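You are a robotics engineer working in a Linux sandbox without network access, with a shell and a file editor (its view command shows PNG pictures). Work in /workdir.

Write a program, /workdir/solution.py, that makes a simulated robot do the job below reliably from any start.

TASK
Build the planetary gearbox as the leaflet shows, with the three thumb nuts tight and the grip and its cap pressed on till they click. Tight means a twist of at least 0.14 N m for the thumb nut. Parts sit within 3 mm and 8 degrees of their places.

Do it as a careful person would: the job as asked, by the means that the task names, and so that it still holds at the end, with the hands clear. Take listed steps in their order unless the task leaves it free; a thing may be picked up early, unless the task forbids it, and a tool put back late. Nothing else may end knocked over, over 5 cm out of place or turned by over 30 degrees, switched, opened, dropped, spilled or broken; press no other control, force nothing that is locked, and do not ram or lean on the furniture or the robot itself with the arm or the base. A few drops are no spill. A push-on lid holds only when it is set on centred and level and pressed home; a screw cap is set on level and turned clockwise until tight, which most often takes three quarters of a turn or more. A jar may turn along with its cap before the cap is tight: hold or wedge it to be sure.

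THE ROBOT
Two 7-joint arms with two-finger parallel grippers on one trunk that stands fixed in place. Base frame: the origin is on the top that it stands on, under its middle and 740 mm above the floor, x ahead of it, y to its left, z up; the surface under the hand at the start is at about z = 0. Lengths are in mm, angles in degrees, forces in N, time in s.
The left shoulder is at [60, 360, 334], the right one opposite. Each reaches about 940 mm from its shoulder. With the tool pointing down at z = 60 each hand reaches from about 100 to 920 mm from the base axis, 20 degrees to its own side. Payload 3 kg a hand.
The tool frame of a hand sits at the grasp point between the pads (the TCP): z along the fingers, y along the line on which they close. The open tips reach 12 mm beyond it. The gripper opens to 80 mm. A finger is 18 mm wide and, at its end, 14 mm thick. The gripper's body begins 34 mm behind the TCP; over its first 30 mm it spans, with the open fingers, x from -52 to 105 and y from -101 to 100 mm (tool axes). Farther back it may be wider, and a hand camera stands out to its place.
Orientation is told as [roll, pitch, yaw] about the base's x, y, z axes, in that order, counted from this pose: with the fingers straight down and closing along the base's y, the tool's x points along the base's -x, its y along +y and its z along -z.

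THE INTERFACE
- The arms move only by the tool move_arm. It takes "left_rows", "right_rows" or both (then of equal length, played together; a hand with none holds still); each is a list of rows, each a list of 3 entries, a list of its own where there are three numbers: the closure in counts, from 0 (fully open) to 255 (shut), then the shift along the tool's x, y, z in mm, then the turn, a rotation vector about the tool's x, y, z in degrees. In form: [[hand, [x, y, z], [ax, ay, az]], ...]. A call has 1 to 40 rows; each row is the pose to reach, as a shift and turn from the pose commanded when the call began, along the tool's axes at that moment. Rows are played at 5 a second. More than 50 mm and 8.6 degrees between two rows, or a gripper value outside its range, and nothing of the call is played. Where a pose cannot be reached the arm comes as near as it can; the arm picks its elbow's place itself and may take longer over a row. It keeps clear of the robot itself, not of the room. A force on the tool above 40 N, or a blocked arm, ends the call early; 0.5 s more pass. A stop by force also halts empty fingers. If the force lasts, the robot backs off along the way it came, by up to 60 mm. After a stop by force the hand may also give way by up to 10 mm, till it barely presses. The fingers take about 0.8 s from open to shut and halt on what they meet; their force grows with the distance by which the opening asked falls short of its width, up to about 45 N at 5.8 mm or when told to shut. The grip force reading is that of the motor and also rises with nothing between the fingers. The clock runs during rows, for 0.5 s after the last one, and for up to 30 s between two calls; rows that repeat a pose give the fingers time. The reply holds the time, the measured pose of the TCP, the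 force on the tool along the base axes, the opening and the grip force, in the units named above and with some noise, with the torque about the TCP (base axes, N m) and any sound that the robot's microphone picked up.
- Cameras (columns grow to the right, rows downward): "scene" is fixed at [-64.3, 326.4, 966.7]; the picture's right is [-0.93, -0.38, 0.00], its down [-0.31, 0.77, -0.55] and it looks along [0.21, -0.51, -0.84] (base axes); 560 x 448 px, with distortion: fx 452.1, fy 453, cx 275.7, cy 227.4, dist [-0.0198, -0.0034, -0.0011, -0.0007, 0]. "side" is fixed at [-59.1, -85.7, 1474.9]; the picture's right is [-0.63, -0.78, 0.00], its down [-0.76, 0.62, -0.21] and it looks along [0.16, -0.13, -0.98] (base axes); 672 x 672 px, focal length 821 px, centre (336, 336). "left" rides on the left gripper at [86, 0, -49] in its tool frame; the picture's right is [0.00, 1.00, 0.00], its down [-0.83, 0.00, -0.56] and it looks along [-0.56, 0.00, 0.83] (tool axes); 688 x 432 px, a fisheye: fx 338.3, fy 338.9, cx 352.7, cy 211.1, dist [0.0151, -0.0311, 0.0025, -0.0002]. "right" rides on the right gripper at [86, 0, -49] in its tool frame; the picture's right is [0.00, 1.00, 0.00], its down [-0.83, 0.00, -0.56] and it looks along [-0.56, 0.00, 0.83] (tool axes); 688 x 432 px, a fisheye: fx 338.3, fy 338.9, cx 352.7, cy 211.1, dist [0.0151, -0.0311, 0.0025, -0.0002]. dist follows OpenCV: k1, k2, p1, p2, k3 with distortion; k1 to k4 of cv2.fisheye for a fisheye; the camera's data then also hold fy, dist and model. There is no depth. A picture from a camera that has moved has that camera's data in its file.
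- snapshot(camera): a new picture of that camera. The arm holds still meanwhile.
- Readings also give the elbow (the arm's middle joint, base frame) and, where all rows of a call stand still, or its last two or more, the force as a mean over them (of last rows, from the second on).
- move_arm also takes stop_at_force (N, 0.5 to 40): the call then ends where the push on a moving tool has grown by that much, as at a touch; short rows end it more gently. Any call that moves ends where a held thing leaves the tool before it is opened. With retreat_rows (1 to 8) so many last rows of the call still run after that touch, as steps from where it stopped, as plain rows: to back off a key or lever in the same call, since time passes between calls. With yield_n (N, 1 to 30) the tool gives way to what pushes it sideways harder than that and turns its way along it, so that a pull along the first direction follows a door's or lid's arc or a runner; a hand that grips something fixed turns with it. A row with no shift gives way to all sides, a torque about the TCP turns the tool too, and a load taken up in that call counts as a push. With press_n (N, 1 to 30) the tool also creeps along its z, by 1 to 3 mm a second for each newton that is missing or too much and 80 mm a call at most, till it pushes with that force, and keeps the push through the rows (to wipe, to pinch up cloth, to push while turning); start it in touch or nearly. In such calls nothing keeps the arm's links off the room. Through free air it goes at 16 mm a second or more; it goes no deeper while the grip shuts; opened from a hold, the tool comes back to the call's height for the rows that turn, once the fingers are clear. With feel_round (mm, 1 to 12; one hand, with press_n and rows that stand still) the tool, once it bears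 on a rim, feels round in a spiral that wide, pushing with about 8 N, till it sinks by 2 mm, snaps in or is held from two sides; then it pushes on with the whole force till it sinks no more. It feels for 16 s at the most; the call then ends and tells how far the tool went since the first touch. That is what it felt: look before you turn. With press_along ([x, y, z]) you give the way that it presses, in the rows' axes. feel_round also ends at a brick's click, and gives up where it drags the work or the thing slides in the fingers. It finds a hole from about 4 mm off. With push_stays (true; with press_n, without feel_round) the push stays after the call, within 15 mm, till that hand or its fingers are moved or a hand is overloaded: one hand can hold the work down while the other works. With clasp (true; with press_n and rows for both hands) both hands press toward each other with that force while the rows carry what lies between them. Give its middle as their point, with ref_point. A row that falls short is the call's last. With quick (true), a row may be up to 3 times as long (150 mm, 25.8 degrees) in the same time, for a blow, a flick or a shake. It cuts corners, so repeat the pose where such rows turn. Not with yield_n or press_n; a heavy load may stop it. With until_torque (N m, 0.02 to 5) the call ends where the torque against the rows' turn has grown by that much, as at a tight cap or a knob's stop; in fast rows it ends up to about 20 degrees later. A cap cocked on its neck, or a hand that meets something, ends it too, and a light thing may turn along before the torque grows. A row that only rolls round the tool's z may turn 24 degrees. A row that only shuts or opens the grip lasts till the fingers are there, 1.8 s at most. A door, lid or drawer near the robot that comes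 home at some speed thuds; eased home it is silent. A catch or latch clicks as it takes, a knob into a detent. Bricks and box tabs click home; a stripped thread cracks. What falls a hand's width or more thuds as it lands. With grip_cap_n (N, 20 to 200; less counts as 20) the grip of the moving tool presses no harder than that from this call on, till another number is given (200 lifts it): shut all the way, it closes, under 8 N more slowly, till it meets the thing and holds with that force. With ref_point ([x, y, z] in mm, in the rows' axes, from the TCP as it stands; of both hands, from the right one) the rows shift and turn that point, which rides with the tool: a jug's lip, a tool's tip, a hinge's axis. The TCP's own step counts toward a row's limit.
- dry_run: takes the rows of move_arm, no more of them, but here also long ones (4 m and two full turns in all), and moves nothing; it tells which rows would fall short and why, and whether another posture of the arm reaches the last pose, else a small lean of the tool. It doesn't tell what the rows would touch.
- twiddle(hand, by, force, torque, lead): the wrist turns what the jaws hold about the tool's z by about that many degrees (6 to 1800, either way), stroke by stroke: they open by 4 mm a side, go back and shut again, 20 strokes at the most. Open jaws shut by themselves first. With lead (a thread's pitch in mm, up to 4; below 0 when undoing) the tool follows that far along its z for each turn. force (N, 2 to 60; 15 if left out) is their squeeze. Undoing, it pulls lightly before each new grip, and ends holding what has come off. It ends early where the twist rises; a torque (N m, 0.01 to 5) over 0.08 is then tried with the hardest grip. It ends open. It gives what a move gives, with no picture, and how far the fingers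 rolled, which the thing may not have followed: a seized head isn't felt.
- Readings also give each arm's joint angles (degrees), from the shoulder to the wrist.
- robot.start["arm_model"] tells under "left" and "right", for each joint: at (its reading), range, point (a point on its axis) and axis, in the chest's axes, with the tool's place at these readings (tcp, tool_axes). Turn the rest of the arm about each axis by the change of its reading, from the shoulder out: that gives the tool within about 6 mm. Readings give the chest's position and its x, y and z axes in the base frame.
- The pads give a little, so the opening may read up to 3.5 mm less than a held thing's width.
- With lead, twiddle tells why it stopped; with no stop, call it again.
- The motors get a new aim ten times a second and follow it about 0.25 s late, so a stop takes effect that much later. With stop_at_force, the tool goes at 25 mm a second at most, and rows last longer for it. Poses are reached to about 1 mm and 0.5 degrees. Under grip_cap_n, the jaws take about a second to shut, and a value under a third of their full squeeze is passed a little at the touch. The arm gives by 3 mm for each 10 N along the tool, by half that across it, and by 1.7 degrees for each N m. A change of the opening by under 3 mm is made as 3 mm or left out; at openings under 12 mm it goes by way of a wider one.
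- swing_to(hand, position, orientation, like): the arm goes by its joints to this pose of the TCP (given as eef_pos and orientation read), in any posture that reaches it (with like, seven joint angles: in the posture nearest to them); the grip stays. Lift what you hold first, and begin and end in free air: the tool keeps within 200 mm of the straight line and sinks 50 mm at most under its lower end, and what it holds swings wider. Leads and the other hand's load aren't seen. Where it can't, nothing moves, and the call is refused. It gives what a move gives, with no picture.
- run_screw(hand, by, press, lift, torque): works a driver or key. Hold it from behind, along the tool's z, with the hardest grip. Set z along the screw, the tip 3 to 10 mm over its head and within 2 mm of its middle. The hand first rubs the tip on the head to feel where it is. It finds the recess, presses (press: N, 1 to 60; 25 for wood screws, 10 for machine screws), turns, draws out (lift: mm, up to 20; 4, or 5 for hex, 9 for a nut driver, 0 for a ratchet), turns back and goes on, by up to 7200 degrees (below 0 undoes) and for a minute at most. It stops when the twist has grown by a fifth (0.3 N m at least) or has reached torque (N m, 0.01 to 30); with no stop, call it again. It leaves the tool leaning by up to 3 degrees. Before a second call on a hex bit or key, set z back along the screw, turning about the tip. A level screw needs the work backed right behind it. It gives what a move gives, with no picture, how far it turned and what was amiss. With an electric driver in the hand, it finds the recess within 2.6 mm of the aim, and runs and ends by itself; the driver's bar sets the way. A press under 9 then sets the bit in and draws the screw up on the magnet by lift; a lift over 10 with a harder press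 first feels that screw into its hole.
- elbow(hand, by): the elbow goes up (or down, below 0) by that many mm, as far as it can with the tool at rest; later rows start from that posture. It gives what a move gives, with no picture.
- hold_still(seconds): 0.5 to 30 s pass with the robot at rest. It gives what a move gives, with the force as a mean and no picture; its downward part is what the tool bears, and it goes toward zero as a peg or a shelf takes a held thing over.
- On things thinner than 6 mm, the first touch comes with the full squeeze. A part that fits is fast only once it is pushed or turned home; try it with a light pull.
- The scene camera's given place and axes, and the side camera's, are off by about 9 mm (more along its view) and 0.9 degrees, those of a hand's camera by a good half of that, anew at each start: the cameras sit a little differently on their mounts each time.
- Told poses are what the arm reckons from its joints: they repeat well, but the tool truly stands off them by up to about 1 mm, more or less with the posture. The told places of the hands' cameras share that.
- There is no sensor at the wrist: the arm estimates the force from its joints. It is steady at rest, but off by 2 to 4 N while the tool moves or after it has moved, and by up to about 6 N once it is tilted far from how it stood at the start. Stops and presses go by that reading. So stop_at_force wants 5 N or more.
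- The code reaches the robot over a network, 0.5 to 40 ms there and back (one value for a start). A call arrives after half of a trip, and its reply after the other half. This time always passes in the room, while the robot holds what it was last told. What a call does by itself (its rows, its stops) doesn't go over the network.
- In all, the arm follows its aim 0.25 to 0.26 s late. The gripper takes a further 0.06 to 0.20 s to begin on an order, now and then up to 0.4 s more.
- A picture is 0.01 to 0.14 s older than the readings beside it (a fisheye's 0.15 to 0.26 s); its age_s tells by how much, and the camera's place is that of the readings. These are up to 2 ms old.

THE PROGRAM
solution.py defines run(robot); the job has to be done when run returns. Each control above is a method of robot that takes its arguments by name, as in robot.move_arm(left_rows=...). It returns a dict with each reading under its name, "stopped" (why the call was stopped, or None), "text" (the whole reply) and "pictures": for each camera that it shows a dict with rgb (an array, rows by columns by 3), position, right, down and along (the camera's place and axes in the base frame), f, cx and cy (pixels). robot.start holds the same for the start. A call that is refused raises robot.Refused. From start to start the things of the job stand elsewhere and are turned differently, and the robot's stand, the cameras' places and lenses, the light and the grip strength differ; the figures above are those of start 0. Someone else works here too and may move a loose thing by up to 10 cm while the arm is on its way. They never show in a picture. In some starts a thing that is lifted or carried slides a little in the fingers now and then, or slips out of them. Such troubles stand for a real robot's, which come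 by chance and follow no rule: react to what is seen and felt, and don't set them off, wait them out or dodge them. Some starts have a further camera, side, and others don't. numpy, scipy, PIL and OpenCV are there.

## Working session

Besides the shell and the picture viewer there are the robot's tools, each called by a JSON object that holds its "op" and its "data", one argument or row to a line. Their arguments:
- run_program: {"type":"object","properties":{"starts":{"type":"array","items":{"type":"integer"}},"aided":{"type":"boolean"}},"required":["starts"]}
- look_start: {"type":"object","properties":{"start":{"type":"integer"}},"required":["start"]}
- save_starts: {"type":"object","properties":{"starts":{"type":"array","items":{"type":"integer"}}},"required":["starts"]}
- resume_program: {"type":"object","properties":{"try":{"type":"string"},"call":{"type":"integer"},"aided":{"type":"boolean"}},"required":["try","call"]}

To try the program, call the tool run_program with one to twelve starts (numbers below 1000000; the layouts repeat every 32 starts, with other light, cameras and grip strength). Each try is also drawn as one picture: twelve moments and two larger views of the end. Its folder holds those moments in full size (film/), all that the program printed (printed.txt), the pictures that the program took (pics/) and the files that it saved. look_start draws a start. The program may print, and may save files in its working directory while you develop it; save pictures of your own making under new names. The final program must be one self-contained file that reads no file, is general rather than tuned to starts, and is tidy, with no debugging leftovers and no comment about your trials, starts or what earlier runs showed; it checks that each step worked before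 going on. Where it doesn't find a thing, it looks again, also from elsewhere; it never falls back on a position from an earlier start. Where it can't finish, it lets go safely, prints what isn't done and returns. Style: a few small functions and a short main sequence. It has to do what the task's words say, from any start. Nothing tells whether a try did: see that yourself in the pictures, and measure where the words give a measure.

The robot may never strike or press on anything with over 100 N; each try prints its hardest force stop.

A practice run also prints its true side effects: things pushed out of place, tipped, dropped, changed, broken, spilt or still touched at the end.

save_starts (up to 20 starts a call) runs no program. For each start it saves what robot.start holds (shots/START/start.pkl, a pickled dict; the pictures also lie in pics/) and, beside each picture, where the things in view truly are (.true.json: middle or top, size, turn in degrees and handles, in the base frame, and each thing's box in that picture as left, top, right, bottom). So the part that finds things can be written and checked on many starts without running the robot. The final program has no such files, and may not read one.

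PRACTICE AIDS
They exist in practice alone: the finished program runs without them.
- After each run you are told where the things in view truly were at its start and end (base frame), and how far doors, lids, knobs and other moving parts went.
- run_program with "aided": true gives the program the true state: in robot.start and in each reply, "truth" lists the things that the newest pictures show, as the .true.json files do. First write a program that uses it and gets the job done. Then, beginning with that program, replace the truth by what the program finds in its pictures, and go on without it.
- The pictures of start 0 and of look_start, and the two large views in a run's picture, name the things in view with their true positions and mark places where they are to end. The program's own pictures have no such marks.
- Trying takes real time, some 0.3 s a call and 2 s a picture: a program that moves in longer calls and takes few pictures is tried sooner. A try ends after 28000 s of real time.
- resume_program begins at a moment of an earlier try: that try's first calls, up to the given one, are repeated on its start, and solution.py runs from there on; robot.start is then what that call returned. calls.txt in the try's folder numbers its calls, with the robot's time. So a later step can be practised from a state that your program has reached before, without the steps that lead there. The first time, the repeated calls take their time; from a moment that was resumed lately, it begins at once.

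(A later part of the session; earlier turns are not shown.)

```bash
cd /workdir/dev; cat s1_basics.py s2_room.py s2b_parts.py
```

```text
"""Builds the planetary gearbox of the leaflet with two arms and their hand cameras.

Lengths are in mm and angles in degrees; a pose is a 4 x 4 matrix in the base frame.
"""
from dataclasses import dataclass

import cv2
import numpy as np
from scipy import ndimage
from scipy.optimize import least_squares
from scipy.spatial.transform import Rotation

UP = np.array([0.0, 0.0, 1.0])


class Trouble(Exception):
    """A step did not work out; it may be tried again."""


def frame(position=(0, 0, 0), rotvec=(0, 0, 0)):
    result = np.eye(4)
    result[:3, :3] = Rotation.from_rotvec(rotvec, degrees=True).as_matrix()
    result[:3, 3] = position
    return result


def tool_pose(position, yaw=0.0, pitch=0.0, roll=0.0):
    """The tool's pose for an orientation as the robot tells it."""
    result = frame(position)
    result[:3, :3] = Rotation.from_euler("xyz", [roll, pitch, yaw], degrees=True).as_matrix() * [-1, 1, -1]
    return result


MOUNT = np.array([[0, -0.8269, -0.5623, 86], [1, 0, 0, 0], [0, -0.5623, 0.8269, -49], [0, 0, 0, 1]])


def viewing_pose(eye, target, yaw):
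    """The tool's pose that has its camera at the eye, looking at the target, turned by about that yaw."""
    along = np.subtract(target, eye) / length(np.subtract(target, eye))
    down = np.cross(along, polar(1, yaw + 90))
    down /= length(down)
    camera = frame(eye)
    camera[:3, :3] = np.transpose([np.cross(down, along), down, along])
    return camera @ np.linalg.inv(MOUNT)


def carry(pose, points):
    return np.asarray(points, float) @ pose[:3, :3].T + pose[:3, 3]


def polar(radius, angle, height=0.0):
    radius, angle, height = np.broadcast_arrays(radius, np.radians(angle), height)
    return np.stack([radius * np.cos(angle), radius * np.sin(angle), height], -1)


def bearing_of(vector):
    return np.degrees(np.arctan2(vector[..., 1], vector[..., 0]))


def wrap(angle, period=360.0):
    return (angle + period / 2) % period - period / 2


def length(vectors):
    return np.linalg.norm(vectors, axis=-1)


# ---------------------------------------------------------------- what the arms must keep clear of

def chain(start, end, radius, count):
    """Balls (x, y, z, radius) in a row."""
    return np.c_[np.linspace(start, end, count), np.full(count, radius)]


def ball_gaps(balls, others):
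    """For each ball, the gap to the nearest of the others."""
    squares = (balls[..., :3] ** 2).sum(-1)[..., None] + (others[:, :3] ** 2).sum(-1) \
        - 2 * balls[..., :3] @ others[:, :3].T
    return (np.sqrt(np.maximum(squares, 0)) - others[:, 3]).min(-1) - balls[..., 3]


def drum_gaps(balls, drums):
    """For each ball, the gap to the nearest of some upright drums (x, y, radius, height)."""
    beside = length(balls[..., None, :2] - drums[:, :2]) - drums[:, 2]
    above = balls[..., None, 2] - drums[:, 3]
    outside = np.hypot(np.maximum(beside, 0), np.maximum(above, 0))
    return (outside + np.minimum(np.maximum(beside, above), 0)).min(-1) - balls[..., 3]


MAST = np.vstack([chain((-95, 0, 111), (52, 0, 111), 25, 8), chain((0, 0, 70), (-170, 0, 1000), 24, 36)])
MAST_FOOT = np.array([[-3, 0, 51, 53], [-3, 0, 40, 100]], float)
LEAFLET_SLOPE = np.array([-0.81, 0.0, 0.587])
LEAFLET_HEIGHT, LEAFLET_WIDTH = 265, 420


class Room:
    """The walls, the clutter along the table's far edge, the leaflet and what stands on the table."""

    def __init__(self):
        self.wall = 650.0
        self.leaflet, self.leaflet_reach = frame((430, 0, 0)), 600.0
        self.drums = np.zeros((1, 4))

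    def leaflet_gaps(self, points):
        depth, aside, height = np.moveaxis(carry(np.linalg.inv(self.leaflet), points), -1, 0)
        return np.maximum.reduce([LEAFLET_SLOPE[0] * depth + LEAFLET_SLOPE[2] * height,
                                  height - LEAFLET_HEIGHT, abs(aside) - self.leaflet_reach])

    def gaps(self, balls):
        x, y, z, radius = np.moveaxis(balls, -1, 0)
        clutter = np.maximum(610 - x, z - 75)
        nearest = np.minimum.reduce([790 - x, self.wall - y, self.leaflet_gaps(balls[..., :3]), clutter]) - radius
        return np.minimum.reduce([nearest, 3 * (z - radius), drum_gaps(balls, self.drums)])


# ---------------------------------------------------------------- the parts, as sets of convex solids

def block(x, y, z):
    return np.array(np.meshgrid(x, y, z), float).reshape(3, -1).T


def drum(*rims, at=(0, 0, 0)):
    """A round solid through these rims (radius, height)."""
    return np.vstack([polar(radius, np.arange(0, 360, 10), height) for radius, height in rims]) + at


def around(count, *solids):
    return [carry(frame(rotvec=360 * k / count * UP), solid) for k in range(count) for solid in solids]


def hoop(inner, outer, heights, count):
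    return around(count, np.vstack([polar(r, np.array([-180, 0, 180]) / count, z) for r in (inner, outer) for z in heights]))


def tooth(*sections):
    """A gear's tooth through these sections (radius, half its width), from root to tip; both its ends are ridged."""
    flanks = [block([radius], (-half, half), (2.3, 11.6)) for radius, half in sections]
    return np.vstack(flanks + [block([sections[0][0], sections[1][0]], [0], (0, 14.2))])


@dataclass(eq=False)
class Kind:
    name: str
    hue: str
    solids: list
    radius: float
    height: float
    waist: float           # the height at which it shows widest from above
    blob: tuple            # the inner and outer radius of its colour there
    holds: tuple = ()      # the tool's poses for holding it, in its own frame
    width: float = 0       # what the fingers span then
    period: float = 30     # it looks the same when turned by this
    trials: int = 1        # how many turns to try within the period; 1 for what is round
    rest: float = 0        # the height of its underside where it is laid out
    drums: tuple = ()      # upright drums (x, y, radius, height) that enclose it

    def __post_init__(self):
        self.drums = self.drums or [(0, 0, self.radius, self.height)]


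def from_above(height):
    return [tool_pose(height * UP)]


GEAR = [drum((17, 0), (17, 14))] + around(12, tooth((16, 3.2), (21.2, 2.2), (23.8, 0.7)))
LUG = carry(frame(rotvec=45 * UP), block((80, 103.7), (-9.8, 9.8), (1, 4)))
LOBE = np.vstack([block([21], (-6.3, 6.3), (15.3, 26.4)), block([23.9], (-2.4, 2.4), (15.3, 26.4))])
SPOKE = drum((11.1, 18), (11.1, 26), at=(42, 0, 0)), drum((6.6, 0), (6.6, 18), at=(42, 0, 0)), block((0, 42), (-7.3, 7.3), (18, 26))

PLATE = Kind("base plate", "black", [drum((85.5, 1), (85.5, 14.7))], 86, 15, 12, (0, 85))
BASE = Kind("base", "black", PLATE.solids + around(4, LUG), 104, 60, 12, (0, 85))
BEARING = Kind("bearing", "pink", hoop(6.1, 9.1, [7], 18), 11, 7, 7, (5, 9), from_above(10), 22, rest=15)
SUN = Kind("sun gear", "yellow", GEAR + [drum((8.9, 14), (8.9, 32.5)), drum((5.9, 32), (5.9, 43.7), (4.9, 44.7))],
           24, 45, 9, (0, 20), from_above(28), 18, trials=6, drums=[(0, 0, 24, 14), (0, 0, 9, 45)])
PLANET = Kind("planet gear", "teal", GEAR + [drum((12.9, 14), (12.9, 23.8))], 24, 24, 11, (0, 20), from_above(27.5), 26, trials=6,
              drums=[(0, 0, 24, 14), (0, 0, 13, 24)])
RING = Kind("ring gear", "orange", hoop(67, 77, (0, 14.7), 36) + around(36, tooth((68, 4.5), (63.4, 2.7), (60.5, 1.2))),
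            77, 15, 10, (64, 77), [tool_pose(polar(68.7, 5, 18), yaw) for yaw in (95, -85)], 16.7, period=10, trials=5,
            drums=[(x, y, 10, 15) for x, y, _ in polar(68.5, np.arange(0, 360, 10))])
BRIDGE = Kind("bridge", "white", [drum((17.1, 18), (17.1, 26))] + around(3, *SPOKE),
              53, 26, 25, (10, 17), [tool_pose((24.7, 0, 30.5), yaw) for yaw in (0, 180)], 14.6, period=120, trials=20,
              drums=[(0, 0, 17, 26)] + [(x, y, 11, 26) for r in (24, 42) for x, y, _ in polar(r, [0, 120, 240])])
NUT = Kind("thumb nut", "yellow", [drum((12.3, 4), (12.3, 13.4)), drum((7, 0), (7, 4))], 12.5, 14, 9, (0, 12), from_above(15.5), 24.6)
GRIP = Kind("grip", "red", [drum((23.1, 15.3), (23.1, 26.4)), drum((10, 0), (10, 16)), drum((6, 26), (6, 35))] + around(12, LOBE),
            24, 35, 22, (0, 23), from_above(25), 47.8, trials=6, drums=[(0, 0, 24, 27), (0, 0, 6, 35)])
CAP = Kind("cap", "black", [drum((10.9, 0), (10.9, 10.9), (7.4, 14.4))], 11, 15, 8, (0, 11), from_above(15.5), 22)
COUNTS = {RING: 1, BRIDGE: 1, GRIP: 1, SUN: 1, PLANET: 3, BEARING: 4, NUT: 3, CAP: 1}


@dataclass(eq=False)
class Part:
    kind: Kind
    pose: np.ndarray
    score: float = 1.0
    distance: float = 0.0  # from which it was seen

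    @property
    def place(self):
        return self.pose[:2, 3]
```

```bash
cd /workdir/dev; cat s3_arm.py s4_sight.py
```

```text
# ---------------------------------------------------------------- one arm

HAND = np.vstack([chain((0, -77, -59), (0, 77, -59), 25, 7), chain((0, -75, -78), (0, 75, -78), 27, 5),
                  chain((-36, -8, -52), (-36, 8, -52), 18, 2), chain((-36, 0, -80), (0, 0, -115), 22, 2),
                  chain((40, 0, -85), (72, 0, -62), 10, 3), chain((91, 0, -54), (91, 0, -54), 19, 1)])
PARKED = np.array([0, -25, 0, 95, 0, 110, 0], float)
EASY = np.array([0, 10, 0, 130, 0, 40, 0], float)
LIFT = 70


def fingers(opening):
    return np.vstack([chain((x, side * (opening / 2 + 7), 4), (x, side * (opening / 2 + 7), -8), 7, 2)
                      for x in (-4, 4) for side in (-1, 1)]
                     + [chain((0, side * (opening / 2 + 13), -19), (0, side * (opening / 2 + 17), -29), 11, 2)
                        for side in (-1, 1)])


class Arm:
    """Kinematics, planning and moves of one arm."""

    def __init__(self, robot, side, room):
        self.robot, self.side, self.room = robot, side, room
        self.other = None
        self.reading = robot.start
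        self.aim = self.pose
        self.closure = 0
        self.load = np.zeros((0, 4))
        self.mount, self.base = MOUNT, None
        model = robot.start["arm_model"][side]
        chest = np.array(robot.start["chest position"])
        self.zero = np.array(model["at"])
        self.low, self.high = np.array(model["range"]).T
        self.points = np.array(model["point"]) + chest
        self.axes = np.array(model["axis"]) / length(np.array(model["axis"]))[:, None]
        self.tool = frame(np.array(model["tcp"]) + chest)
        self.tool[:3, :3] = Rotation.from_matrix(np.transpose(model["tool_axes"])).as_matrix()
        self.shoulder = self.points[0]
        self.body = self.link_balls()
        x, y = self.shoulder[:2]
        self.foot = np.array([[x, y, 74, 60], [x, y, 64, 140], [x, y, 57, 330], [x - 70, y, 96, 25],
                              [x - 55, y, 80, 100]])

    def link_balls(self):
        """Balls round the links in the model's posture, under the number of the joint that carries them."""
        point, axis = self.points, self.axes
        forearm = axis[4] * np.sign(axis[4] @ (point[3] - point[4]))
        return {1: chain(point[0] - 68 * axis[1], point[0] + 68 * axis[1], 60, 3),
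                2: chain(0.6 * point[0] + 0.4 * point[2], 0.15 * point[0] + 0.85 * point[2], 58, 3),
                3: chain(point[3] - 55 * axis[3], point[3] + 55 * axis[3], 57, 3),
                5: np.vstack([chain(point[4] + 300 * forearm, point[4] + 200 * forearm, 57, 3),
                              chain(point[4] + 140 * forearm + 60 * axis[5], point[4] + 75 * axis[5], 48, 4),
                              chain(point[4], point[4], 50, 1)]),
                6: chain(carry(self.tool, (0, 0, -245)), carry(self.tool, (0, 0, -135)), 47, 4)}

    # ---- kinematics

    def motions(self, postures):
        """How each link is carried away from the model's posture: an array [posture, joint, 4, 4]."""
        angles = np.radians(np.atleast_2d(postures) - self.zero)[..., None, None]
        cross = np.cross(np.eye(3), self.axes[:, None])
        turns = np.eye(3) + np.sin(angles) * cross + (1 - np.cos(angles)) * (cross @ cross)
        result = np.zeros(turns.shape[:2] + (4, 4))
        result[..., :3, :3] = turns
        result[..., :3, 3] = self.points - np.einsum("njab,jb->nja", turns, self.points)
        result[..., 3, 3] = 1
        for joint in range(1, 7):
            result[:, joint] = result[:, joint - 1] @ result[:, joint]
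        return result

    def solve(self, goals, seeds):
        """Postures near the seeds for these tool poses, and whether each gets there."""
        postures = np.array(seeds, float)
        for _ in range(30):
            motions = self.motions(postures)
            tools = motions[:, 6] @ self.tool
            turn = Rotation.from_matrix(goals[:, :3, :3] @ tools[:, :3, :3].transpose(0, 2, 1)).as_rotvec()
            miss = np.c_[goals[:, :3, 3] - tools[:, :3, 3], 200 * turn]
            axes = np.einsum("njab,jb->nja", motions[..., :3, :3], self.axes)
            points = np.einsum("njab,jb->nja", motions[..., :3, :3], self.points) + motions[..., :3, 3]
            rates = np.concatenate([np.cross(axes, tools[:, None, :3, 3] - points), 200 * axes], -1)
            rates *= np.where(self.slack(postures) < 2.01, 0.2, 1.0)[..., None]
            normal = rates.transpose(0, 2, 1) @ rates + 30 * np.eye(6)
            step = np.degrees(rates @ np.linalg.solve(normal, miss[..., None]))[..., 0]
            step *= np.minimum(1, 25 / (np.abs(step).max(1, keepdims=True) + 1e-9))
            postures = np.clip(postures + step, self.low + 2, self.high - 2)
        return postures, length(miss) < 0.3

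    def slack(self, postures):
        return np.minimum(postures - self.low, self.high - postures)

    def balls(self, postures, opening):
        """The balls of the links, then of the hand, the fingers and the load: an array [posture, ball, 4]."""
        motions = self.motions(postures)
        hand = np.vstack([HAND, fingers(opening), self.load])
        groups = {**self.body, 7: np.c_[carry(self.tool, hand[:, :3]), hand[:, 3]]}
        centres = [group[:, :3] @ motions[:, joint - 1, :3, :3].transpose(0, 2, 1) + motions[:, joint - 1, None, :3, 3]
                   for joint, group in groups.items()]
        centres = np.concatenate(centres, 1)
        radii = np.concatenate([group[:, 3] for group in groups.values()])
        return np.concatenate([centres, np.broadcast_to(radii[:, None], centres.shape[:2] + (1,))], -1)

    def clearance(self, postures, opening, other_posture):
        """The least gap to the room and the least gap to the robot itself, for each posture."""
        balls = self.balls(postures, opening)
        upper = len(self.body[1]) + len(self.body[2]) + len(self.body[3])
        wrist = upper + len(self.body[5]) - 3
        others = np.vstack([MAST, self.other.balls(other_posture, 80)[0]])
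        own = length(balls[:, wrist:, None, :3] - balls[:, None, :6, :3]) - balls[:, wrist:, None, 3] - balls[:, None, :6, 3]
        feet = drum_gaps(balls[:, upper:], np.vstack([MAST_FOOT, self.foot, self.other.foot]))
        return self.room.gaps(balls).min(1), np.minimum.reduce([ball_gaps(balls, others).min(1), own.min((1, 2)), feet.min(1)])

    # ---- planning

    def seeds(self, goal):
        """Postures of several kinds that point the arm toward the goal."""
        sense = self.axes[0, 2]
        heading = bearing_of(goal[:3, 3] - self.shoulder)
        yaw = bearing_of(-goal[:3, 0])
        roll = wrap(sense * (heading - yaw) + 45) - 45
        return [[sense * heading + swivel, lean, -swivel, 130, 0, 45, roll]
                for swivel, lean in ((0, 15), (25, 25), (-25, 25), (55, 35), (-55, 35), (85, 50), (-85, 50), (70, -40), (-70, -40))]

    def options(self, goals, opening=80, lift=0, costs=0.0):
        """Ways to stand at the goals while the other arm is parked, the best first:
        (cost, number of the goal, posture that much above it)."""
        seeds = np.array([self.seeds(goal) for goal in goals])
        numbers = np.repeat(np.arange(len(goals)), seeds.shape[1])
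        postures, reached = self.solve(np.array(goals)[numbers], seeds.reshape(-1, 7))
        numbers, postures = numbers[reached], postures[reached]
        if not len(numbers):
            return []
        above, reached = self.solve(frame(lift * UP) @ np.array(goals)[numbers], postures)
        room, robot = np.minimum(self.clearance(postures, opening, PARKED), self.clearance(above, opening, PARKED))
        cost = np.broadcast_to(costs, len(goals))[numbers] + np.maximum(self.strain(postures), self.strain(above)) \
            + (np.maximum(10 - room, 0) / 4) ** 2 + (np.maximum(35 - robot, 0) / 10) ** 2
        return [(cost[k], numbers[k], above[k]) for k in np.argsort(cost) if reached[k] and room[k] > 0 and robot[k] > -6]

    def strain(self, postures):
        """Grows near the joints' limits and in twisted postures."""
        cramped = np.maximum([20, 20, 20, 14, 20, 25, 30] - self.slack(postures), 0) / 9
        return (cramped ** 2).sum(1) + ((postures - EASY) / [200, 120, 70, 400, 60, 200, 150]) ** 2 @ np.ones(7)

    def is_free(self, start, end):
        """Whether the straight way of the joints is clear; near its ends it may be as tight as they are."""
        postures = np.linspace(start, end, int(np.abs(end - start).max() / 3) + 3)
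        gaps = np.array(self.clearance(postures, self.opening, self.other.posture))
        tips = (self.motions(postures)[:, 6] @ self.tool)[:, :3, 3]
        need = np.minimum(gaps[:, :1] - 2 + 0.1 * length(tips - tips[0]), gaps[:, -1:] - 2 + 0.1 * length(tips - tips[-1]))
        return (gaps >= np.minimum(need, [[35], [15]])).all()

    def route(self, end):
        """Postures to go through on a clear way to the given one."""
        start = self.posture
        if self.is_free(start, end):
            return [end]
        random = np.random.default_rng(0)
        for spread in np.linspace(0, 1, 120):
            raised = [posture + (PARKED - posture) * [0, 1, 1, 1, 1, 1, 0] * random.uniform(0.1, 0.3 + spread)
                      + random.normal(0, 30 * spread, 7) for posture in (start, end)]
            first, second = np.clip(raised, self.low + 5, self.high - 5)
            for way in ([(first + second) / 2, end], [first, second, end]):
                if all(self.is_free(a, b) for a, b in zip([start] + way, way)):
                    return way
        raise Trouble(f"the {self.side} arm has no clear way")

    # ---- moves

    def sensed(self, name):
        return np.array(self.reading[f"{self.side}_{name}"], float)

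    @property
    def posture(self):
        return self.sensed("joint angles")

    @property
    def opening(self):
        return float(self.sensed("grip_width"))

    @property
    def pose(self):
        return tool_pose(self.sensed("eef_pos"), *self.sensed("orientation")[::-1])

    def swing(self, end):
        """Goes to a posture through free air."""
        for stop in self.route(end):
            start = self.posture
            for posture in np.linspace(start, stop, int(np.abs(stop - start).max() / 70) + 2)[1:]:
                goal = self.motions(posture)[0, 6] @ self.tool
                angles = Rotation.from_matrix(goal[:3, :3] * [-1, 1, -1]).as_euler("xyz", degrees=True)
                try:
                    self.reading = self.robot.swing_to(hand=self.side, position=goal[:3, 3].tolist(),
                                                       orientation=angles.tolist(), like=posture.tolist())
                except self.robot.Refused as refusal:
                    raise Trouble(f"the {self.side} arm can't swing there: {refusal}")
                self.aim = self.pose if self.reading["stopped"] else goal
                if self.reading["stopped"]:
                    raise Trouble(self.reading["stopped"])

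    def rows_to(self, goal, step=40.0, rest=0):
        change = np.linalg.inv(self.aim) @ goal
        shift, turn = change[:3, 3], Rotation.from_matrix(change[:3, :3]).as_rotvec(degrees=True)
        count = int(min(max(length(shift) / step, length(turn) / 8), 38 - rest)) + 1
        shares = [k / count for k in range(1, count + 1)] + [1] * rest
        return [[self.closure, (share * shift).tolist(), (share * turn).tolist()] for share in shares]

    def play(self, rows, **options):
        self.reading = self.robot.move_arm(**{f"{self.side}_rows": rows}, **options)
        return self.reading["stopped"]

    def line(self, goal, step=40.0, rest=0, **options):
        """Goes straight to a pose; returns why it stopped early, if it did."""
        stopped = self.play(self.rows_to(goal, step, rest), **options)
        self.aim = self.pose if stopped else goal
        return stopped

    def shift(self, offset, step=40.0, rest=0, **options):
        return self.line(frame(offset) @ self.aim, step, rest, **options)

    def can_reach(self, goal):
        return "fall short" not in self.robot.dry_run(**{f"{self.side}_rows": self.rows_to(goal, 15)})["text"]

    def grip(self, opening, **options):
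        self.closure = int(round(255 * (1 - opening / 80)))
        self.play([[self.closure, [0, 0, 0], [0, 0, 0]]] * 3, **options)

    def go_above(self, goals, lift=0, opening=80):
        """Swings to the handiest of these poses, or that much above it, and returns the pose."""
        for _, number, posture in self.options(goals, opening, lift)[:3]:
            try:
                self.swing(posture)
                return goals[number]
            except Trouble:
                if self.reading["stopped"]:
                    raise
        raise Trouble(f"the {self.side} arm can't get there")

    def look(self):
        self.reading = self.robot.hold_still(seconds=0.5)
        picture = self.robot.snapshot(camera=self.side)["pictures"][self.side]
        return View(picture, self.pose, self.mount, self.opening)

    @property
    def is_parked(self):
        return np.abs(self.posture - PARKED).max() < 10

    def park(self):
        if not self.is_parked:
            self.swing(PARKED)


# ---------------------------------------------------------------- pictures

def ramp(values, none, full):
    return np.clip((values - none) / (full - none), 0, 1)


HUES = {  # how much a pixel looks like each colour, from its redness, blueness and brightness against the wood's
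    "teal": lambda red, blue, light: ramp(red, -0.25, -0.75),
    "red": lambda red, blue, light: ramp(red, 0.1, 0.5) * ramp(blue + 0.4 * red, -0.05, 0.1),
    "pink": lambda red, blue, light: ramp(red, -0.14, 0.16) * ramp(blue, 0.1, 0.2),
    "yellow": lambda red, blue, light: ramp(blue, -0.1, -0.45) * ramp(red + 0.25 * blue, 0.2, 0.1),
    "orange": lambda red, blue, light: ramp(red, 0.1, 0.35) * ramp(blue + 0.4 * red, 0.15, 0.0),
    "white": lambda red, blue, light: ramp(blue, 0.06, 0.2) * ramp(abs(red + 0.14), 0.25, 0.15) * ramp(light, 0.4, 0.55),
    "steel": lambda red, blue, light: ramp(light, 0.35, 0.75) * ramp(blue, 0.05, 0.15),
    "black": lambda red, blue, light: ramp(light - np.clip(blue, 0, 0.25), 0.55, 0.3) * ramp(abs(red + 0.05), 0.4, 0.3),
}


def pick(image, pixels):
    """An image's values at these places (column, row); zero outside it."""
    places = pixels.reshape(-1, pixels.shape[-2], 2).astype(np.float32)
    return cv2.remap(image, places, None, cv2.INTER_LINEAR).reshape(pixels.shape[:-1] + image.shape[2:])


def hand_solids(opening):
    """The fingers and the gripper's body, as its camera sees them."""
    half = opening / 2
    knee = block((-11, 11), (half + 11, half + 27), [-27])
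    finger = [block((-10, 10), (half - 1, half + 15), (-11, 11)),
              np.vstack([block((-10, 10), (half + 2, half + 15), [-9]), knee]),
              np.vstack([knee, block((-13, 13), (half + 5, half + 30), [-38])])]
    body = [block((-20, 20), (y, y + 25), (-60, -34)) for y in range(-100, 100, 25)]
    return finger + [solid * [1, -1, 1] for solid in finger] + body


class View:
    """A picture from a hand camera, with the tool's pose and the camera's mount."""

    def __init__(self, picture, tool, mount, opening):
        self.tool, self.mount = tool, mount
        self.focus = np.array([picture["f"], picture["fy"]])
        self.centre = np.array([picture["cx"], picture["cy"]])
        self.lens = np.r_[picture["dist"][::-1], 1]
        self.rgb = cv2.GaussianBlur(picture["rgb"].astype(np.float32), (0, 0), 0.7) + 4
        green = self.rgb[..., 1]
        red, blue = np.log(self.rgb[..., 0] / green), np.log(self.rgb[..., 2] / green)
        wood = ndimage.binary_erosion((abs(red - 0.24) < 0.16) & (abs(blue + 0.42) < 0.25) & (green > 50), iterations=3)
        if wood.sum() < 500:
            raise Trouble("the picture does not show the table")
        self.tones = red - np.median(red[wood]), blue - np.median(blue[wood]), green / np.median(green[wood])
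        self.hues = {}
        rows, columns = np.indices(green.shape)
        in_lens = np.hypot(columns - self.centre[0], rows - self.centre[1]) < 1.02 * self.focus[0]
        self.clear = (in_lens * (1 - self.cover(hand_solids(opening), tool))).astype(np.float32)

    def hue(self, name):
        if name not in self.hues:
            self.hues[name] = HUES[name](*self.tones).astype(np.float32) * self.clear
        return self.hues[name]

    def project(self, points, nudge=np.eye(4)):
        local = carry(np.linalg.inv(self.tool @ self.mount @ nudge), points)
        aside = length(local[..., :2]) + 1e-9
        angle = np.minimum(np.arctan2(aside, local[..., 2]), 1.5)
        return local[..., :2] * (angle * np.polyval(self.lens, angle ** 2) / aside)[..., None] * self.focus + self.centre

    def cover(self, solids, pose):
        """The pixels that these convex solids fill."""
        image = np.zeros(self.rgb.shape[:2], np.uint8)
        for solid in solids:
            corners = np.round(16 * self.project(carry(pose, solid))).astype(np.int32)
            cv2.fillConvexPoly(image, cv2.convexHull(corners), 1, shift=4)
        return image


def contrast(inside, margin):
    """A filter that takes the mean round a shape from the mean in it."""
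    band = cv2.dilate(inside, cv2.getStructuringElement(cv2.MORPH_ELLIPSE, (2 * margin + 1,) * 2)) - inside
    return (inside / max(inside.sum(), 1) - band / max(band.sum(), 1)).astype(np.float32)


def spots(view, kind, grid):
    """Places on a grid over the table where the picture may show such a part, the likeliest first."""
    step = length(grid[1, 0] - grid[0, 0])
    plan = pick(view.hue(kind.hue), view.project(grid + (kind.rest + kind.waist) * UP))
    size = int(kind.radius / step) + 6
    inside = np.zeros((2 * size + 1,) * 2, np.uint8)
    cv2.circle(inside, (size, size), round(kind.blob[1] / step), 1, -1)
    if kind.blob[0]:
        cv2.circle(inside, (size, size), int(kind.blob[0] / step), 0, -1)
    score = cv2.filter2D(plan, -1, contrast(inside, 4), borderType=cv2.BORDER_CONSTANT)
    peaks = (score == ndimage.maximum_filter(score, int(kind.radius / step) + 3)) & (score > 0.12)
    return grid[peaks][np.argsort(-score[peaks])] + kind.rest * UP


def align(view, kind, pose, reach):
    """Slides the model by up to that many mm, and turns it, till it covers its colour best: (contrast, pose)."""
    middle = carry(pose, kind.waist * UP)
    rates = (view.project(middle + np.eye(3)[:2]) - view.project(middle)).T
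    pad = int(reach * length(rates).max()) + 2
    image = cv2.copyMakeBorder(view.hue(kind.hue) + 0.3 * (1 - view.clear), *[pad] * 4, cv2.BORDER_CONSTANT, value=0.3)
    best = (-1, pose)
    for yaw in np.linspace(0, kind.period, kind.trials, endpoint=False):
        turned = pose @ frame(rotvec=yaw * UP)
        template = contrast(view.cover(kind.solids, turned), 3)
        x, y, width, height = cv2.boundingRect((template != 0).astype(np.uint8))
        if width:
            scores = cv2.matchTemplate(image[y:y + height + 2 * pad, x:x + width + 2 * pad],
                                       template[y:y + height, x:x + width], cv2.TM_CCORR)
            _, score, _, place = cv2.minMaxLoc(scores)
            shift = np.linalg.lstsq(rates, np.subtract(place, pad), rcond=0.05)[0]
            best = max(best, (score, frame([*shift, 0]) @ turned), key=lambda found: found[0])
    return best


def outline(view, solids, pose):
    """Points on the silhouette of convex solids, in their own frame, and the way out of it in the picture."""
    points, normals = [], []
    for solid in solids:
        corners = view.project(carry(pose, solid))
        order = cv2.convexHull(corners.astype(np.float32), returnPoints=False)[:, 0]
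        sides = corners[np.roll(order, -1)] - corners[order]
        ends = np.r_[0, np.cumsum(length(sides))]
        side, share = np.divmod(np.interp(np.arange(0, ends[-1], 2), ends, np.arange(len(ends))), 1)
        side = side.astype(int) % len(order)
        points.append(solid[order[side]] * (1 - share[:, None]) + solid[np.roll(order, -1)[side]] * share[:, None])
        normals.append(sides[side, ::-1] * [1, -1] / length(sides[side])[:, None])
    points, normals = np.vstack(points), np.vstack(normals)
    beyond = view.project(carry(pose, points))[:, None] + normals[:, None] * [[2], [3.5]]
    outer = pick(view.cover(solids, pose).astype(np.float32), beyond).max(1) < 0.6
    return points[outer], normals[outer]


def find_edges(view, kind, pose, reach):
    """The points of the model's outline near which its colour ends, with those edges and their normals.

    Also counts the points that are in sight and those that lie right on an edge.
    """
    points, normals = outline(view, kind.solids, pose)
    if not len(points):
        return points, normals, normals, np.zeros(2)
    pixels = view.project(carry(pose, points))
    steps = np.arange(-reach - 2, reach + 2.1, 0.5)
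    probes = pixels[:, None] + steps[:, None] * normals[:, None]
    likeness, colour, clear = (pick(image, probes) for image in (view.hue(kind.hue), view.rgb, view.clear))
    clear = np.minimum(clear[:, :-8], clear[:, 8:]) > 0.9
    fall = (likeness[:, :-8] - likeness[:, 8:]) * clear
    slope = length(colour[:, 3:-5] - colour[:, 5:-3]) * ramp(fall, 0.1, 0.6) * (1 - 0.5 * (steps[4:-4] / reach) ** 2)
    best = slope.argmax(1)
    weights = (slope * (abs(np.arange(slope.shape[1]) - best[:, None]) < 3)) ** 3 + 1e-12
    offsets = weights @ steps[4:-4] / weights.sum(1)
    seen = clear[:, clear.shape[1] // 2]
    good = seen & (fall[np.arange(len(best)), best] > 0.25)
    counts = np.array([seen.sum(), (good & (abs(offsets) < 1.3)).sum()])
    return points[good], (pixels + offsets[:, None] * normals)[good], normals[good], counts


def fit(views, kind, pose, slack, reaches=(5, 3, 2), pivot=None, mount_slack=None):
    """Moves the model till its outline lies on the pictures' edges; returns the pose and the share that does.

    The slack tells how freely it shifts and turns in the pivot's axes; with mount_slack the camera's mount gives too.
    """
    pivot = pose if pivot is None else pivot
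    slack = np.r_[slack, np.zeros(6) if mount_slack is None else mount_slack]
    free, change = slack > 0, np.zeros(12)

    def moved(values):
        change[free] = values
        return pivot @ frame(change[:3], change[3:6]) @ np.linalg.inv(pivot) @ pose, frame(change[6:9], change[9:])

    def misses(values):
        trial, nudge = moved(values)
        return np.concatenate([((view.project(carry(trial, points), np.linalg.inv(nudged) @ nudge) - edges) * normals).sum(1)
                               for view, (points, edges, normals, _) in zip(views, found)] + [values / slack[free]])

    current, nudged = moved(change[free])
    for reach in reaches:
        found = [find_edges(view, kind, current, reach) for view in views]
        current, nudge = moved(least_squares(misses, change[free], loss="soft_l1", f_scale=0.5, max_nfev=8).x)
        for view in views:
            view.mount = view.mount @ np.linalg.inv(nudged) @ nudge
        nudged = nudge
    counts = np.array([find_edges(view, kind, current, 2)[3] for view in views])
    return current, counts[:, 1] / np.maximum(counts[:, 0], 25)


def table_grid(centre, half_depth, half_width):
    x, y = np.meshgrid(np.arange(-half_depth, half_depth, 2.0), np.arange(-half_width, half_width, 2.0), indexing="ij")
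    return np.stack([x + centre[0], y + centre[1], 0 * x], -1)


def locate(view, kind, guess, reach=8.0, rise=0.0):
    """The upright part near this guess, with a score from 0 to 1."""
    strength, pose = align(view, kind, guess, reach)
    if strength < 0.2:
        return Part(kind, pose, 0.0)
    pose, shares = fit([view], kind, pose, [10, 10, rise, 0, 0, 5 * (kind.trials > 1)], (4, 2))
    return Part(kind, pose, shares[0] * min(1.0, 0.35 + strength))


def find_leaflet(views):
    """The pose of the leaflet's front edge, where white paper begins over its whole width; None if it doesn't show."""
    best = (0.45, None)
    for yaw in np.arange(-10, 11):
        pose = frame((520, 0, 0), yaw * UP)
        grid = carry(pose, table_grid((0, 0), 140, 560))
        pixels = [view.project(grid) for view in views]
        white = sum(pick(view.hue("white"), at) for view, at in zip(views, pixels))
        seen = sum(pick(view.clear, at) for view, at in zip(views, pixels))
        strips = cv2.blur(white / np.maximum(seen, 0.5), (LEAFLET_WIDTH // 2, 3))
        _, score, _, (column, row) = cv2.minMaxLoc(strips[4:] - strips[:-4])
        if score > best[0]:
            best = (score, frame(grid[row + 2, column], yaw * UP))
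    return best[1]
```

```bash
cd /workdir/dev; cat s5_bench.py s6_work.py devlib.py e7.py mk.sh
```

```text
# ---------------------------------------------------------------- the table and what lies on it

POSTS = polar(42, [0, 120, 240])
LUG_CORNERS = polar(98, np.add.outer([41, 49], [0, 90, 180, 270]).ravel(), 4)
CALIBRATION = [  # the hand's turn and lean, and its place over the base
    (0, 0, (-40, 0, 220)), (0, 0, (0, 50, 110)), (40, 22, (0, 0, 120)), (85, 0, (0, 0, 100)), (20, 0, (0, -50, 110)),
    (-40, 0, (0, 0, 100)), (-85, 22, (0, 0, 120)), (-105, 0, (-40, 0, 220)), (-145, 0, (0, 0, 100))]
OUTLOOKS = [  # for the right hand, mirrored for the left: the eye, what it looks at, the yaw
    ((350, -230, 420), (350, -230, 0), 0), ((190, 70, 380), (140, 90, 0), 15), ((280, -540, 400), (220, -540, 0), -45),
    ((470, -150, 330), (470, -150, 0), 30), ((430, -450, 330), (430, -450, 0), -30), ((250, -130, 280), (150, -130, 0), 60),
    ((130, -640, 330), (60, -540, 0), -80), ((330, -340, 260), (230, -340, 0), 0)]


def turned(pose, period):
    """The poses in which a part looks just the same."""
    return [pose @ frame(rotvec=yaw * UP) for yaw in np.arange(0, 360, period)]


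class Bench:
    """Knows the two arms, the base, the loose parts and the parts that are built in."""

    def __init__(self, robot):
        self.room = Room()
        self.arms = [Arm(robot, side, self.room) for side in ("right", "left")]
        self.arms[0].other, self.arms[1].other = self.arms[::-1]
        self.base = None
        self.loose, self.built, self.pegs = [], [], []

    # ---- obstacles

    def mind(self, but=None, building=False):
        """Tells the room what stands on the table, but for one part; when building, the base's plate doesn't count."""
        drums = [(*place, 26, 6) for place in self.pegs] + [(*place, 7, 21) for place in self.pegs]
        for part in self.loose + [Part(part.kind, self.base @ part.pose) for part in self.built]:
            drums += [(*carry(part.pose, (x, y, 0))[:2], radius, part.pose[2, 3] + height)
                      for x, y, radius, height in part.kind.drums]
        drums += [(*post[:2], 4, 60) for post in carry(self.base, POSTS)]
        if not building:
            drums += [(*self.base[:2, 3], 86, 15)] + [(*lug[:2], 13, 7) for lug in carry(self.base, polar(94, [45, 135, 225, 315]))]
        drums = np.array(drums)
        if but is not None:
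            drums = drums[length(drums[:, :2] - but.place) > max(4, length(np.array(but.kind.drums)[:, :2]).max() + 4)]
        self.room.drums = drums

    def lies_free(self, kind, place):
        """Whether a part could lie here: on the table, off the base, the leaflet and the robot."""
        feet = np.vstack([MAST_FOOT] + [arm.foot for arm in self.arms])
        return (-70 < place[0] < 680 and abs(place[1] - self.base[1, 3]) < 650 and length(place - self.base[:2, 3]) > 88
                and self.room.leaflet_gaps(np.r_[place, 0]) > 0 and drum_gaps(np.r_[place, 0, 0], feet) > 0)

    # ---- looking

    def notice(self, view, centre, reach, kinds=COUNTS):
        """Notes the loose parts that a picture shows round a place, and returns them."""
        grid, noticed = table_grid(centre, *reach), []
        for kind in kinds:
            places = [place for place in spots(view, kind, grid) if self.lies_free(kind, place[:2])]
            for place in places[:COUNTS[kind] + 4]:
                part = locate(view, kind, frame(place))
                if part.score > 0.62 and not any(overlap(part, other) for other in noticed + self.loose if other.kind is not kind):
                    part.distance = length(view.tool[:3, 3] - place)
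                    noticed.append(part)
        for part in noticed:
            same = [other for other in self.loose if other.kind is part.kind and length(other.place - part.place) < 18]
            if all(part.distance < other.distance + 60 or part.distance < 200 for other in same):
                self.loose = [other for other in self.loose if other not in same] + [part]
        return [part for part in noticed if part in self.loose]

    def missing(self):
        return [kind for kind, count in COUNTS.items() if sum(part.kind is kind for part in self.loose + self.built) < count]

    def outlook(self, arm, number):
        """A picture of the table from high up, or None where the arm can't take it."""
        eye, target, yaw = OUTLOOKS[number]
        side = np.array([1, 1 if arm.side == "right" else -1, 1])
        eye, target = eye * side, target * side
        eye[1] = min(eye[1], self.room.wall - 230)
        arm.other.park()
        try:
            arm.go_above([viewing_pose(eye, target, side[1] * yaw + turn) for turn in (0, 15, -15)])
            return arm.look()
        except Trouble:
            return None

    def find_base(self):
        for number in (0, 3, 1, 5):
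            for arm in self.arms:
                view = self.outlook(arm, number)
                places = spots(view, PLATE, table_grid((340, 0), 220, 420)) if view else []
                for base in (locate(view, PLATE, frame(place), 25, 10) for place in places[:3]):
                    if base.score > 0.6:
                        self.base = frame([*base.place, 0])
                        self.room.wall = base.place[1] + 850
                        return self.mind()
        raise Trouble("the base is not to be seen")

    def calibrate(self, arm):
        """Finds how the camera sits on the hand, and the base as this arm reckons, from pictures all round the base."""
        arm.other.park()
        heading, views = bearing_of(self.base[:3, 3] - arm.shoulder), []
        for turn, lean, offset in CALIBRATION:
            goals = [frame(self.base[:3, 3], (heading + turn + more) * UP) @ frame(rotvec=(0, lean, 0)) @ tool_pose(offset)
                     for more in (0, -12, 12)]
            if arm.options(goals):
                arm.go_above(goals)
                views.append(arm.look())
        pose, _ = fit(views, PLATE, self.base, [20, 20, 3, 0, 0, 0], (40, 20, 10, 5), mount_slack=[8, 8, 8, 1, 1, 1])
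        pose = max(turned(pose, 1), key=lambda base: sum(
            pick(view.hue("steel"), view.project(carry(base, POSTS + 57 * UP))).sum()
            + pick(view.hue("black"), view.project(carry(base, LUG_CORNERS))).sum() for view in views))
        pose, shares = fit(views, BASE, pose, [20, 20, 3, 0, 0, 3], (6, 3, 2), mount_slack=[8, 8, 8, 1, 1, 1])
        if len(views) < 5 or np.median(shares) < 0.7:
            raise Trouble(f"the {arm.side} camera's pictures of the base don't agree")
        arm.mount = views[0].mount
        arm.base = self.base = pose
        self.mind()

    def survey(self):
        """Finds the base, the leaflet and the parts."""
        for arm in self.arms:
            arm.shift((-30, 0, 70))
            arm.park()
        self.find_base()
        views = []
        for arm in self.arms:
            self.calibrate(arm)
            views += [view for view in (self.outlook(arm, number) for number in (1, 0, 2)) if view]
        leaflet = find_leaflet(views)
        if leaflet is not None:
            self.room.leaflet, self.room.leaflet_reach = leaflet, LEAFLET_WIDTH / 2 + 15
        for view in views:
            self.notice(view, (300, self.base[1, 3]), (380, 660))
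        self.search(range(3, len(OUTLOOKS)))
        self.pegs = [part.place for part in self.loose if part.kind is BEARING]

    def search(self, numbers):
        """Looks from these outlooks till no part is missing."""
        for arm in self.arms:
            for number in numbers:
                view = self.outlook(arm, number) if self.missing() else None
                if view:
                    self.notice(view, (300, self.base[1, 3]), (380, 660), self.missing())


def overlap(part, other):
    """Whether a part would lie within a thing of the same look: a nut in the sun gear, a cap in a bearing's shadow."""
    gap = length(part.place - other.place)
    return (part.kind, other.kind) in ((NUT, SUN), (CAP, BEARING), (BEARING, GRIP)) and gap < 30


# ---------------------------------------------------------------- picking up

def bulk(kind, held):
    """Balls round a held part, in the tool's frame."""
    balls = [(x, y, z, radius) for x, y, radius, height in kind.drums for z in (radius * 0.6, max(height - radius, radius * 0.6))]
    return np.c_[carry(held, np.array(balls)[:, :3]), np.array(balls)[:, 3]]


def best_grasp(bench, parts, seat, arms):
    """The arm, part, hold and tool pose that suit both the part's place and its seat best; None if there is none."""
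    found = []
    for arm in arms:
        for hold in parts[0].kind.holds:
            kind = parts[0].kind
            bench.mind(building=True)
            placings = arm.options([pose @ hold for pose in turned(arm.base @ seat, kind.period)], kind.width + 8, LIFT)
            for part in parts if placings else []:
                bench.mind(but=part)
                goals = [pose @ hold for pose in turned(part.pose, kind.period)]
                for cost, number, _ in arm.options(goals, kind.width + 12, LIFT)[:1]:
                    found.append((cost + placings[0][0] + 0.5 * arm.is_parked, arm, part, hold, goals[number]))
    bench.mind()
    return min(found, key=lambda option: option[0])[1:] if found else None


def approach(bench, kind, seat):
    """Brings a hand over a loose part of this kind and looks at it from there."""
    for _ in range(6):
        parts = [part for part in bench.loose if part.kind is kind]
        if not parts:
            bench.search(range(len(OUTLOOKS)))
            continue
        grasp = best_grasp(bench, parts, seat, bench.arms)
        if grasp is None:
            raise Trouble(f"no hand can take the {kind.name}")
        arm, part, hold, goal = grasp
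        arm.other.park()
        arm.grip(kind.width + 12)
        bench.mind(but=part)
        posture = arm.options([goal], kind.width + 12, LIFT)[0][2]
        bench.mind()
        arm.swing(posture)
        view = arm.look()
        bench.loose.remove(part)
        for seen in bench.notice(view, part.place, (150, 150)):
            if seen.kind is kind and length(seen.place - part.place) < 10:
                return arm, seen, hold, view
    raise Trouble(f"the {kind.name} is not to be found")


def nearest_hold(arm, part, hold):
    """The pose for this hold that needs the least turn of the hand."""
    if part.kind.trials == 1:
        return frame(part.pose[:3, 3], bearing_of(-arm.aim[:3, 0]) * UP) @ hold
    return min((pose @ hold for pose in turned(part.pose, part.kind.period)), key=lambda goal: length(goal[:3, 0] - arm.aim[:3, 0]))


def pick_up(bench, kind, seat):
    """Takes a part of this kind; returns the arm and the part's pose in the tool's frame."""
    arm, part, hold, view = approach(bench, kind, seat)
    goal = nearest_hold(arm, part, hold)
    arm.line(frame((kind.height + 16 - hold[2, 3]) * UP) @ goal)
    if arm.line(goal, 8, stop_at_force=12):
        raise Trouble("the fingers met something")
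    slack = [5, 5, 1, 0, 0, 5 * (kind.trials > 1)]
    pose, shares = fit([view, arm.look()], kind, part.pose, slack)
    arm.grip(0)
    gripped = arm.look()
    pose, shares = fit([gripped], kind, pose, [1, 1, 0, 0, 0, 5 * (kind.trials > 1)])
    held = np.linalg.inv(gripped.tool) @ pose
    bench.loose.remove(part)
    arm.shift(LIFT * UP)
    arm.load = bulk(kind, held)
    return arm, held


# ---------------------------------------------------------------- building in

def carry_over(bench, arm, kind, held, seat, clear):
    """Carries the held part over its seat, till its underside is at this height; returns the part's pose when seated."""
    load, arm.load = arm.load, np.zeros((0, 4))
    bench.mind(building=True)
    seats = turned(arm.base @ seat, kind.period)
    lift = clear - seat[2, 3]
    options = arm.options([pose @ np.linalg.inv(held) for pose in seats], kind.width + 8, max(clear + 25, 90) - seat[2, 3])
    arm.load = load
    bench.mind()
    if not options:
        raise Trouble(f"the {arm.side} hand can't bring the {kind.name} to its place")
    arm.swing(options[0][2])
    pose = seats[options[0][1]]
    arm.line(frame(lift * UP) @ pose @ np.linalg.inv(held))
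    return pose


import pickle, time, contextlib
np.set_printoptions(suppress=True,precision=2,linewidth=250)
LOG=[];OUT=open('out.txt','w',buffering=1);STATE={}
def say(*a): print(*a,file=OUT)
def six(T): return np.r_[T[:3,3],Rotation.from_matrix(T[:3,:3]).as_rotvec(degrees=True)]
def save(): pickle.dump(LOG,open('log.pkl','wb'))
def show(arm,tag=''):
    g=lambda n:arm.reading[arm.side+'_'+n]
    ex={k:v for k,v in arm.reading.items() if not k.startswith(('left','right','chest')) and k not in('text','pictures','clock','truth','arm_model') and v}
    say(f'#{STATE.get("n")} {arm.side[0]} {tag} t{arm.reading["clock"]}',g('eef_pos'),g('orientation'),'F',g('wrist_force'),'Mz',g('moment')[2],'w',g('grip_width'),str(ex)[:330] if ex else '')
class Spy:
    def __init__(s,robot): s._r=robot; STATE['n']=0
    def __getattr__(s,name):
        f=getattr(s._r,name)
        if name in('start','Refused'): return f
        def call(**k):
            STATE['n']+=1; r=f(**k)
            if name=='snapshot': STATE['pic']=r['pictures'][k['camera']]
            elif name!='dry_run':
                opts={a:b for a,b in k.items() if not a.endswith('rows') and a not in('like','position','orientation','hand','seconds')}
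                side=k.get('hand') or ('left' if 'left_rows' in k else 'right')
                if name!='hold_still' and (opts or r.get('stopped') or name not in('swing_to',)):
                    a=type('A',(),dict(side=side,reading=r));show(a,name[:5]+' '+' '.join(f'{x}={y}' for x,y in opts.items()))
                    if name=='twiddle' or 'feel_round' in k or 'sound' in r['text'].lower(): say('      TEXT',[l for l in r['text'].split('\n') if not l.startswith(('left','right','chest','clock'))])
            return r
        return call
_look=Arm.look
def look(s):
    import inspect
    try: return _look(s)
    finally: LOG.append(dict(tag=inspect.stack()[1].function,n=STATE['n'],cam=s.side,pic=STATE['pic'],mount=s.mount,base=s.base,read={k:v for k,v in s.reading.items() if k not in('pictures','text')}));say(f'#{STATE["n"]} picture {len(LOG)-1} {LOG[-1]["tag"]}')
Arm.look=look
_fit=fit
def fit(views,kind,pose,slack,*a,**k):
    import inspect
    p,q=_fit(views,kind,pose,slack,*a,**k);who=[f.function for f in inspect.stack()[1:3]]
    if who[1] not in('notice','<genexpr>'):
        say('   fit',who[0],kind.name,'at',p[:3,3],'yaw %.1f'%bearing_of(p[:3,0]),'tilt',np.degrees(p[:2,2]),'moved',p[:3,3]-pose[:3,3],'in tool',carry(np.linalg.inv(views[-1].tool),p[:3,3]),'share',q)
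        if LOG: LOG[-1].setdefault('fits',[]).append((kind.name,p))
    return p,q
def report(bench):
    for a in bench.arms: say(a.side,'mount',six(np.linalg.inv(MOUNT)@a.mount),'base',six(a.base))
    say('leaflet',six(bench.room.leaflet))
    for p in bench.loose: say(p.kind.name,p.pose[:3,3],'%.2f %.0f'%(p.score,p.distance))
def insert(bench,kind,seat,clear,force=12,release=True):
    say('=====',kind.name,six(seat))
    arm,held=pick_up(bench,kind,seat); say('held',six(held))
    v=arm.look(); fit([v],kind,v.tool@held,[1,1,1,0,3,3*(kind.trials>1)],pivot=v.tool)
    pose=carry_over(bench,arm,kind,held,seat,clear)
    v=arm.look(); fit([v],kind,v.tool@held,[1,1,1,0,3,3*(kind.trials>1)],pivot=v.tool)
    goal=pose@np.linalg.inv(held)
    under=lambda:carry(np.linalg.inv(arm.base),(arm.pose@held)[:3,3])
    st=arm.line(frame(-3*UP)@goal,4,stop_at_force=force); say('   underside',under())
    if under()[2]>seat[2,3]+4:
        arm.play([[255,[0,0,0],[0,0,0]]]*3,press_n=10,feel_round=4); arm.aim=arm.pose; say('   underside',under())
        st=arm.line(frame((goal[2,3]-3-arm.aim[2,3])*UP)@arm.aim,4,stop_at_force=force); say('   underside',under())
    arm.look()
    arm.load=np.zeros((0,4))
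    if release: leave(bench,arm,kind,pose,seat)
    return arm,pose
def leave(bench,arm,kind,pose,seat):
    arm.grip(kind.width+8); v=arm.look()
    arm.shift(70*UP); v2=arm.look()
    p,q=fit([v2],kind,pose,[0,0,5,0,0,5*(kind.trials>1)],(8,4,2))
    p,q=fit([v,v2],kind,p,[2,2,5,0,0,5*(kind.trials>1)]); say('   SEATED',six(np.linalg.inv(arm.base)@p))
    bench.built.append(Part(kind,seat)); bench.mind()
def run(robot):
    bench=Bench(Spy(robot))
    try:
        bench.survey(); report(bench); print('missing',[k.name for k in bench.missing()],len(bench.loose))
        insert(bench,BEARING,frame((0,0,14.5)),28)
        for p in POSTS: insert(bench,BEARING,frame(p+14.5*UP),65) 
        insert(bench,SUN,frame(13*UP),30)
        for p in POSTS: insert(bench,PLANET,frame(p+13*UP,15*UP),65)
        insert(bench,RING,frame(11*UP),40)
        insert(bench,BRIDGE,frame(21*UP),65)
    finally: save()
#!/bin/bash
cd /workdir/dev; cat s1_basics.py s2_room.py s2b_parts.py s3_arm.py s4_sight.py s5_bench.py s6_work.py "$@" > /workdir/solution.py
```

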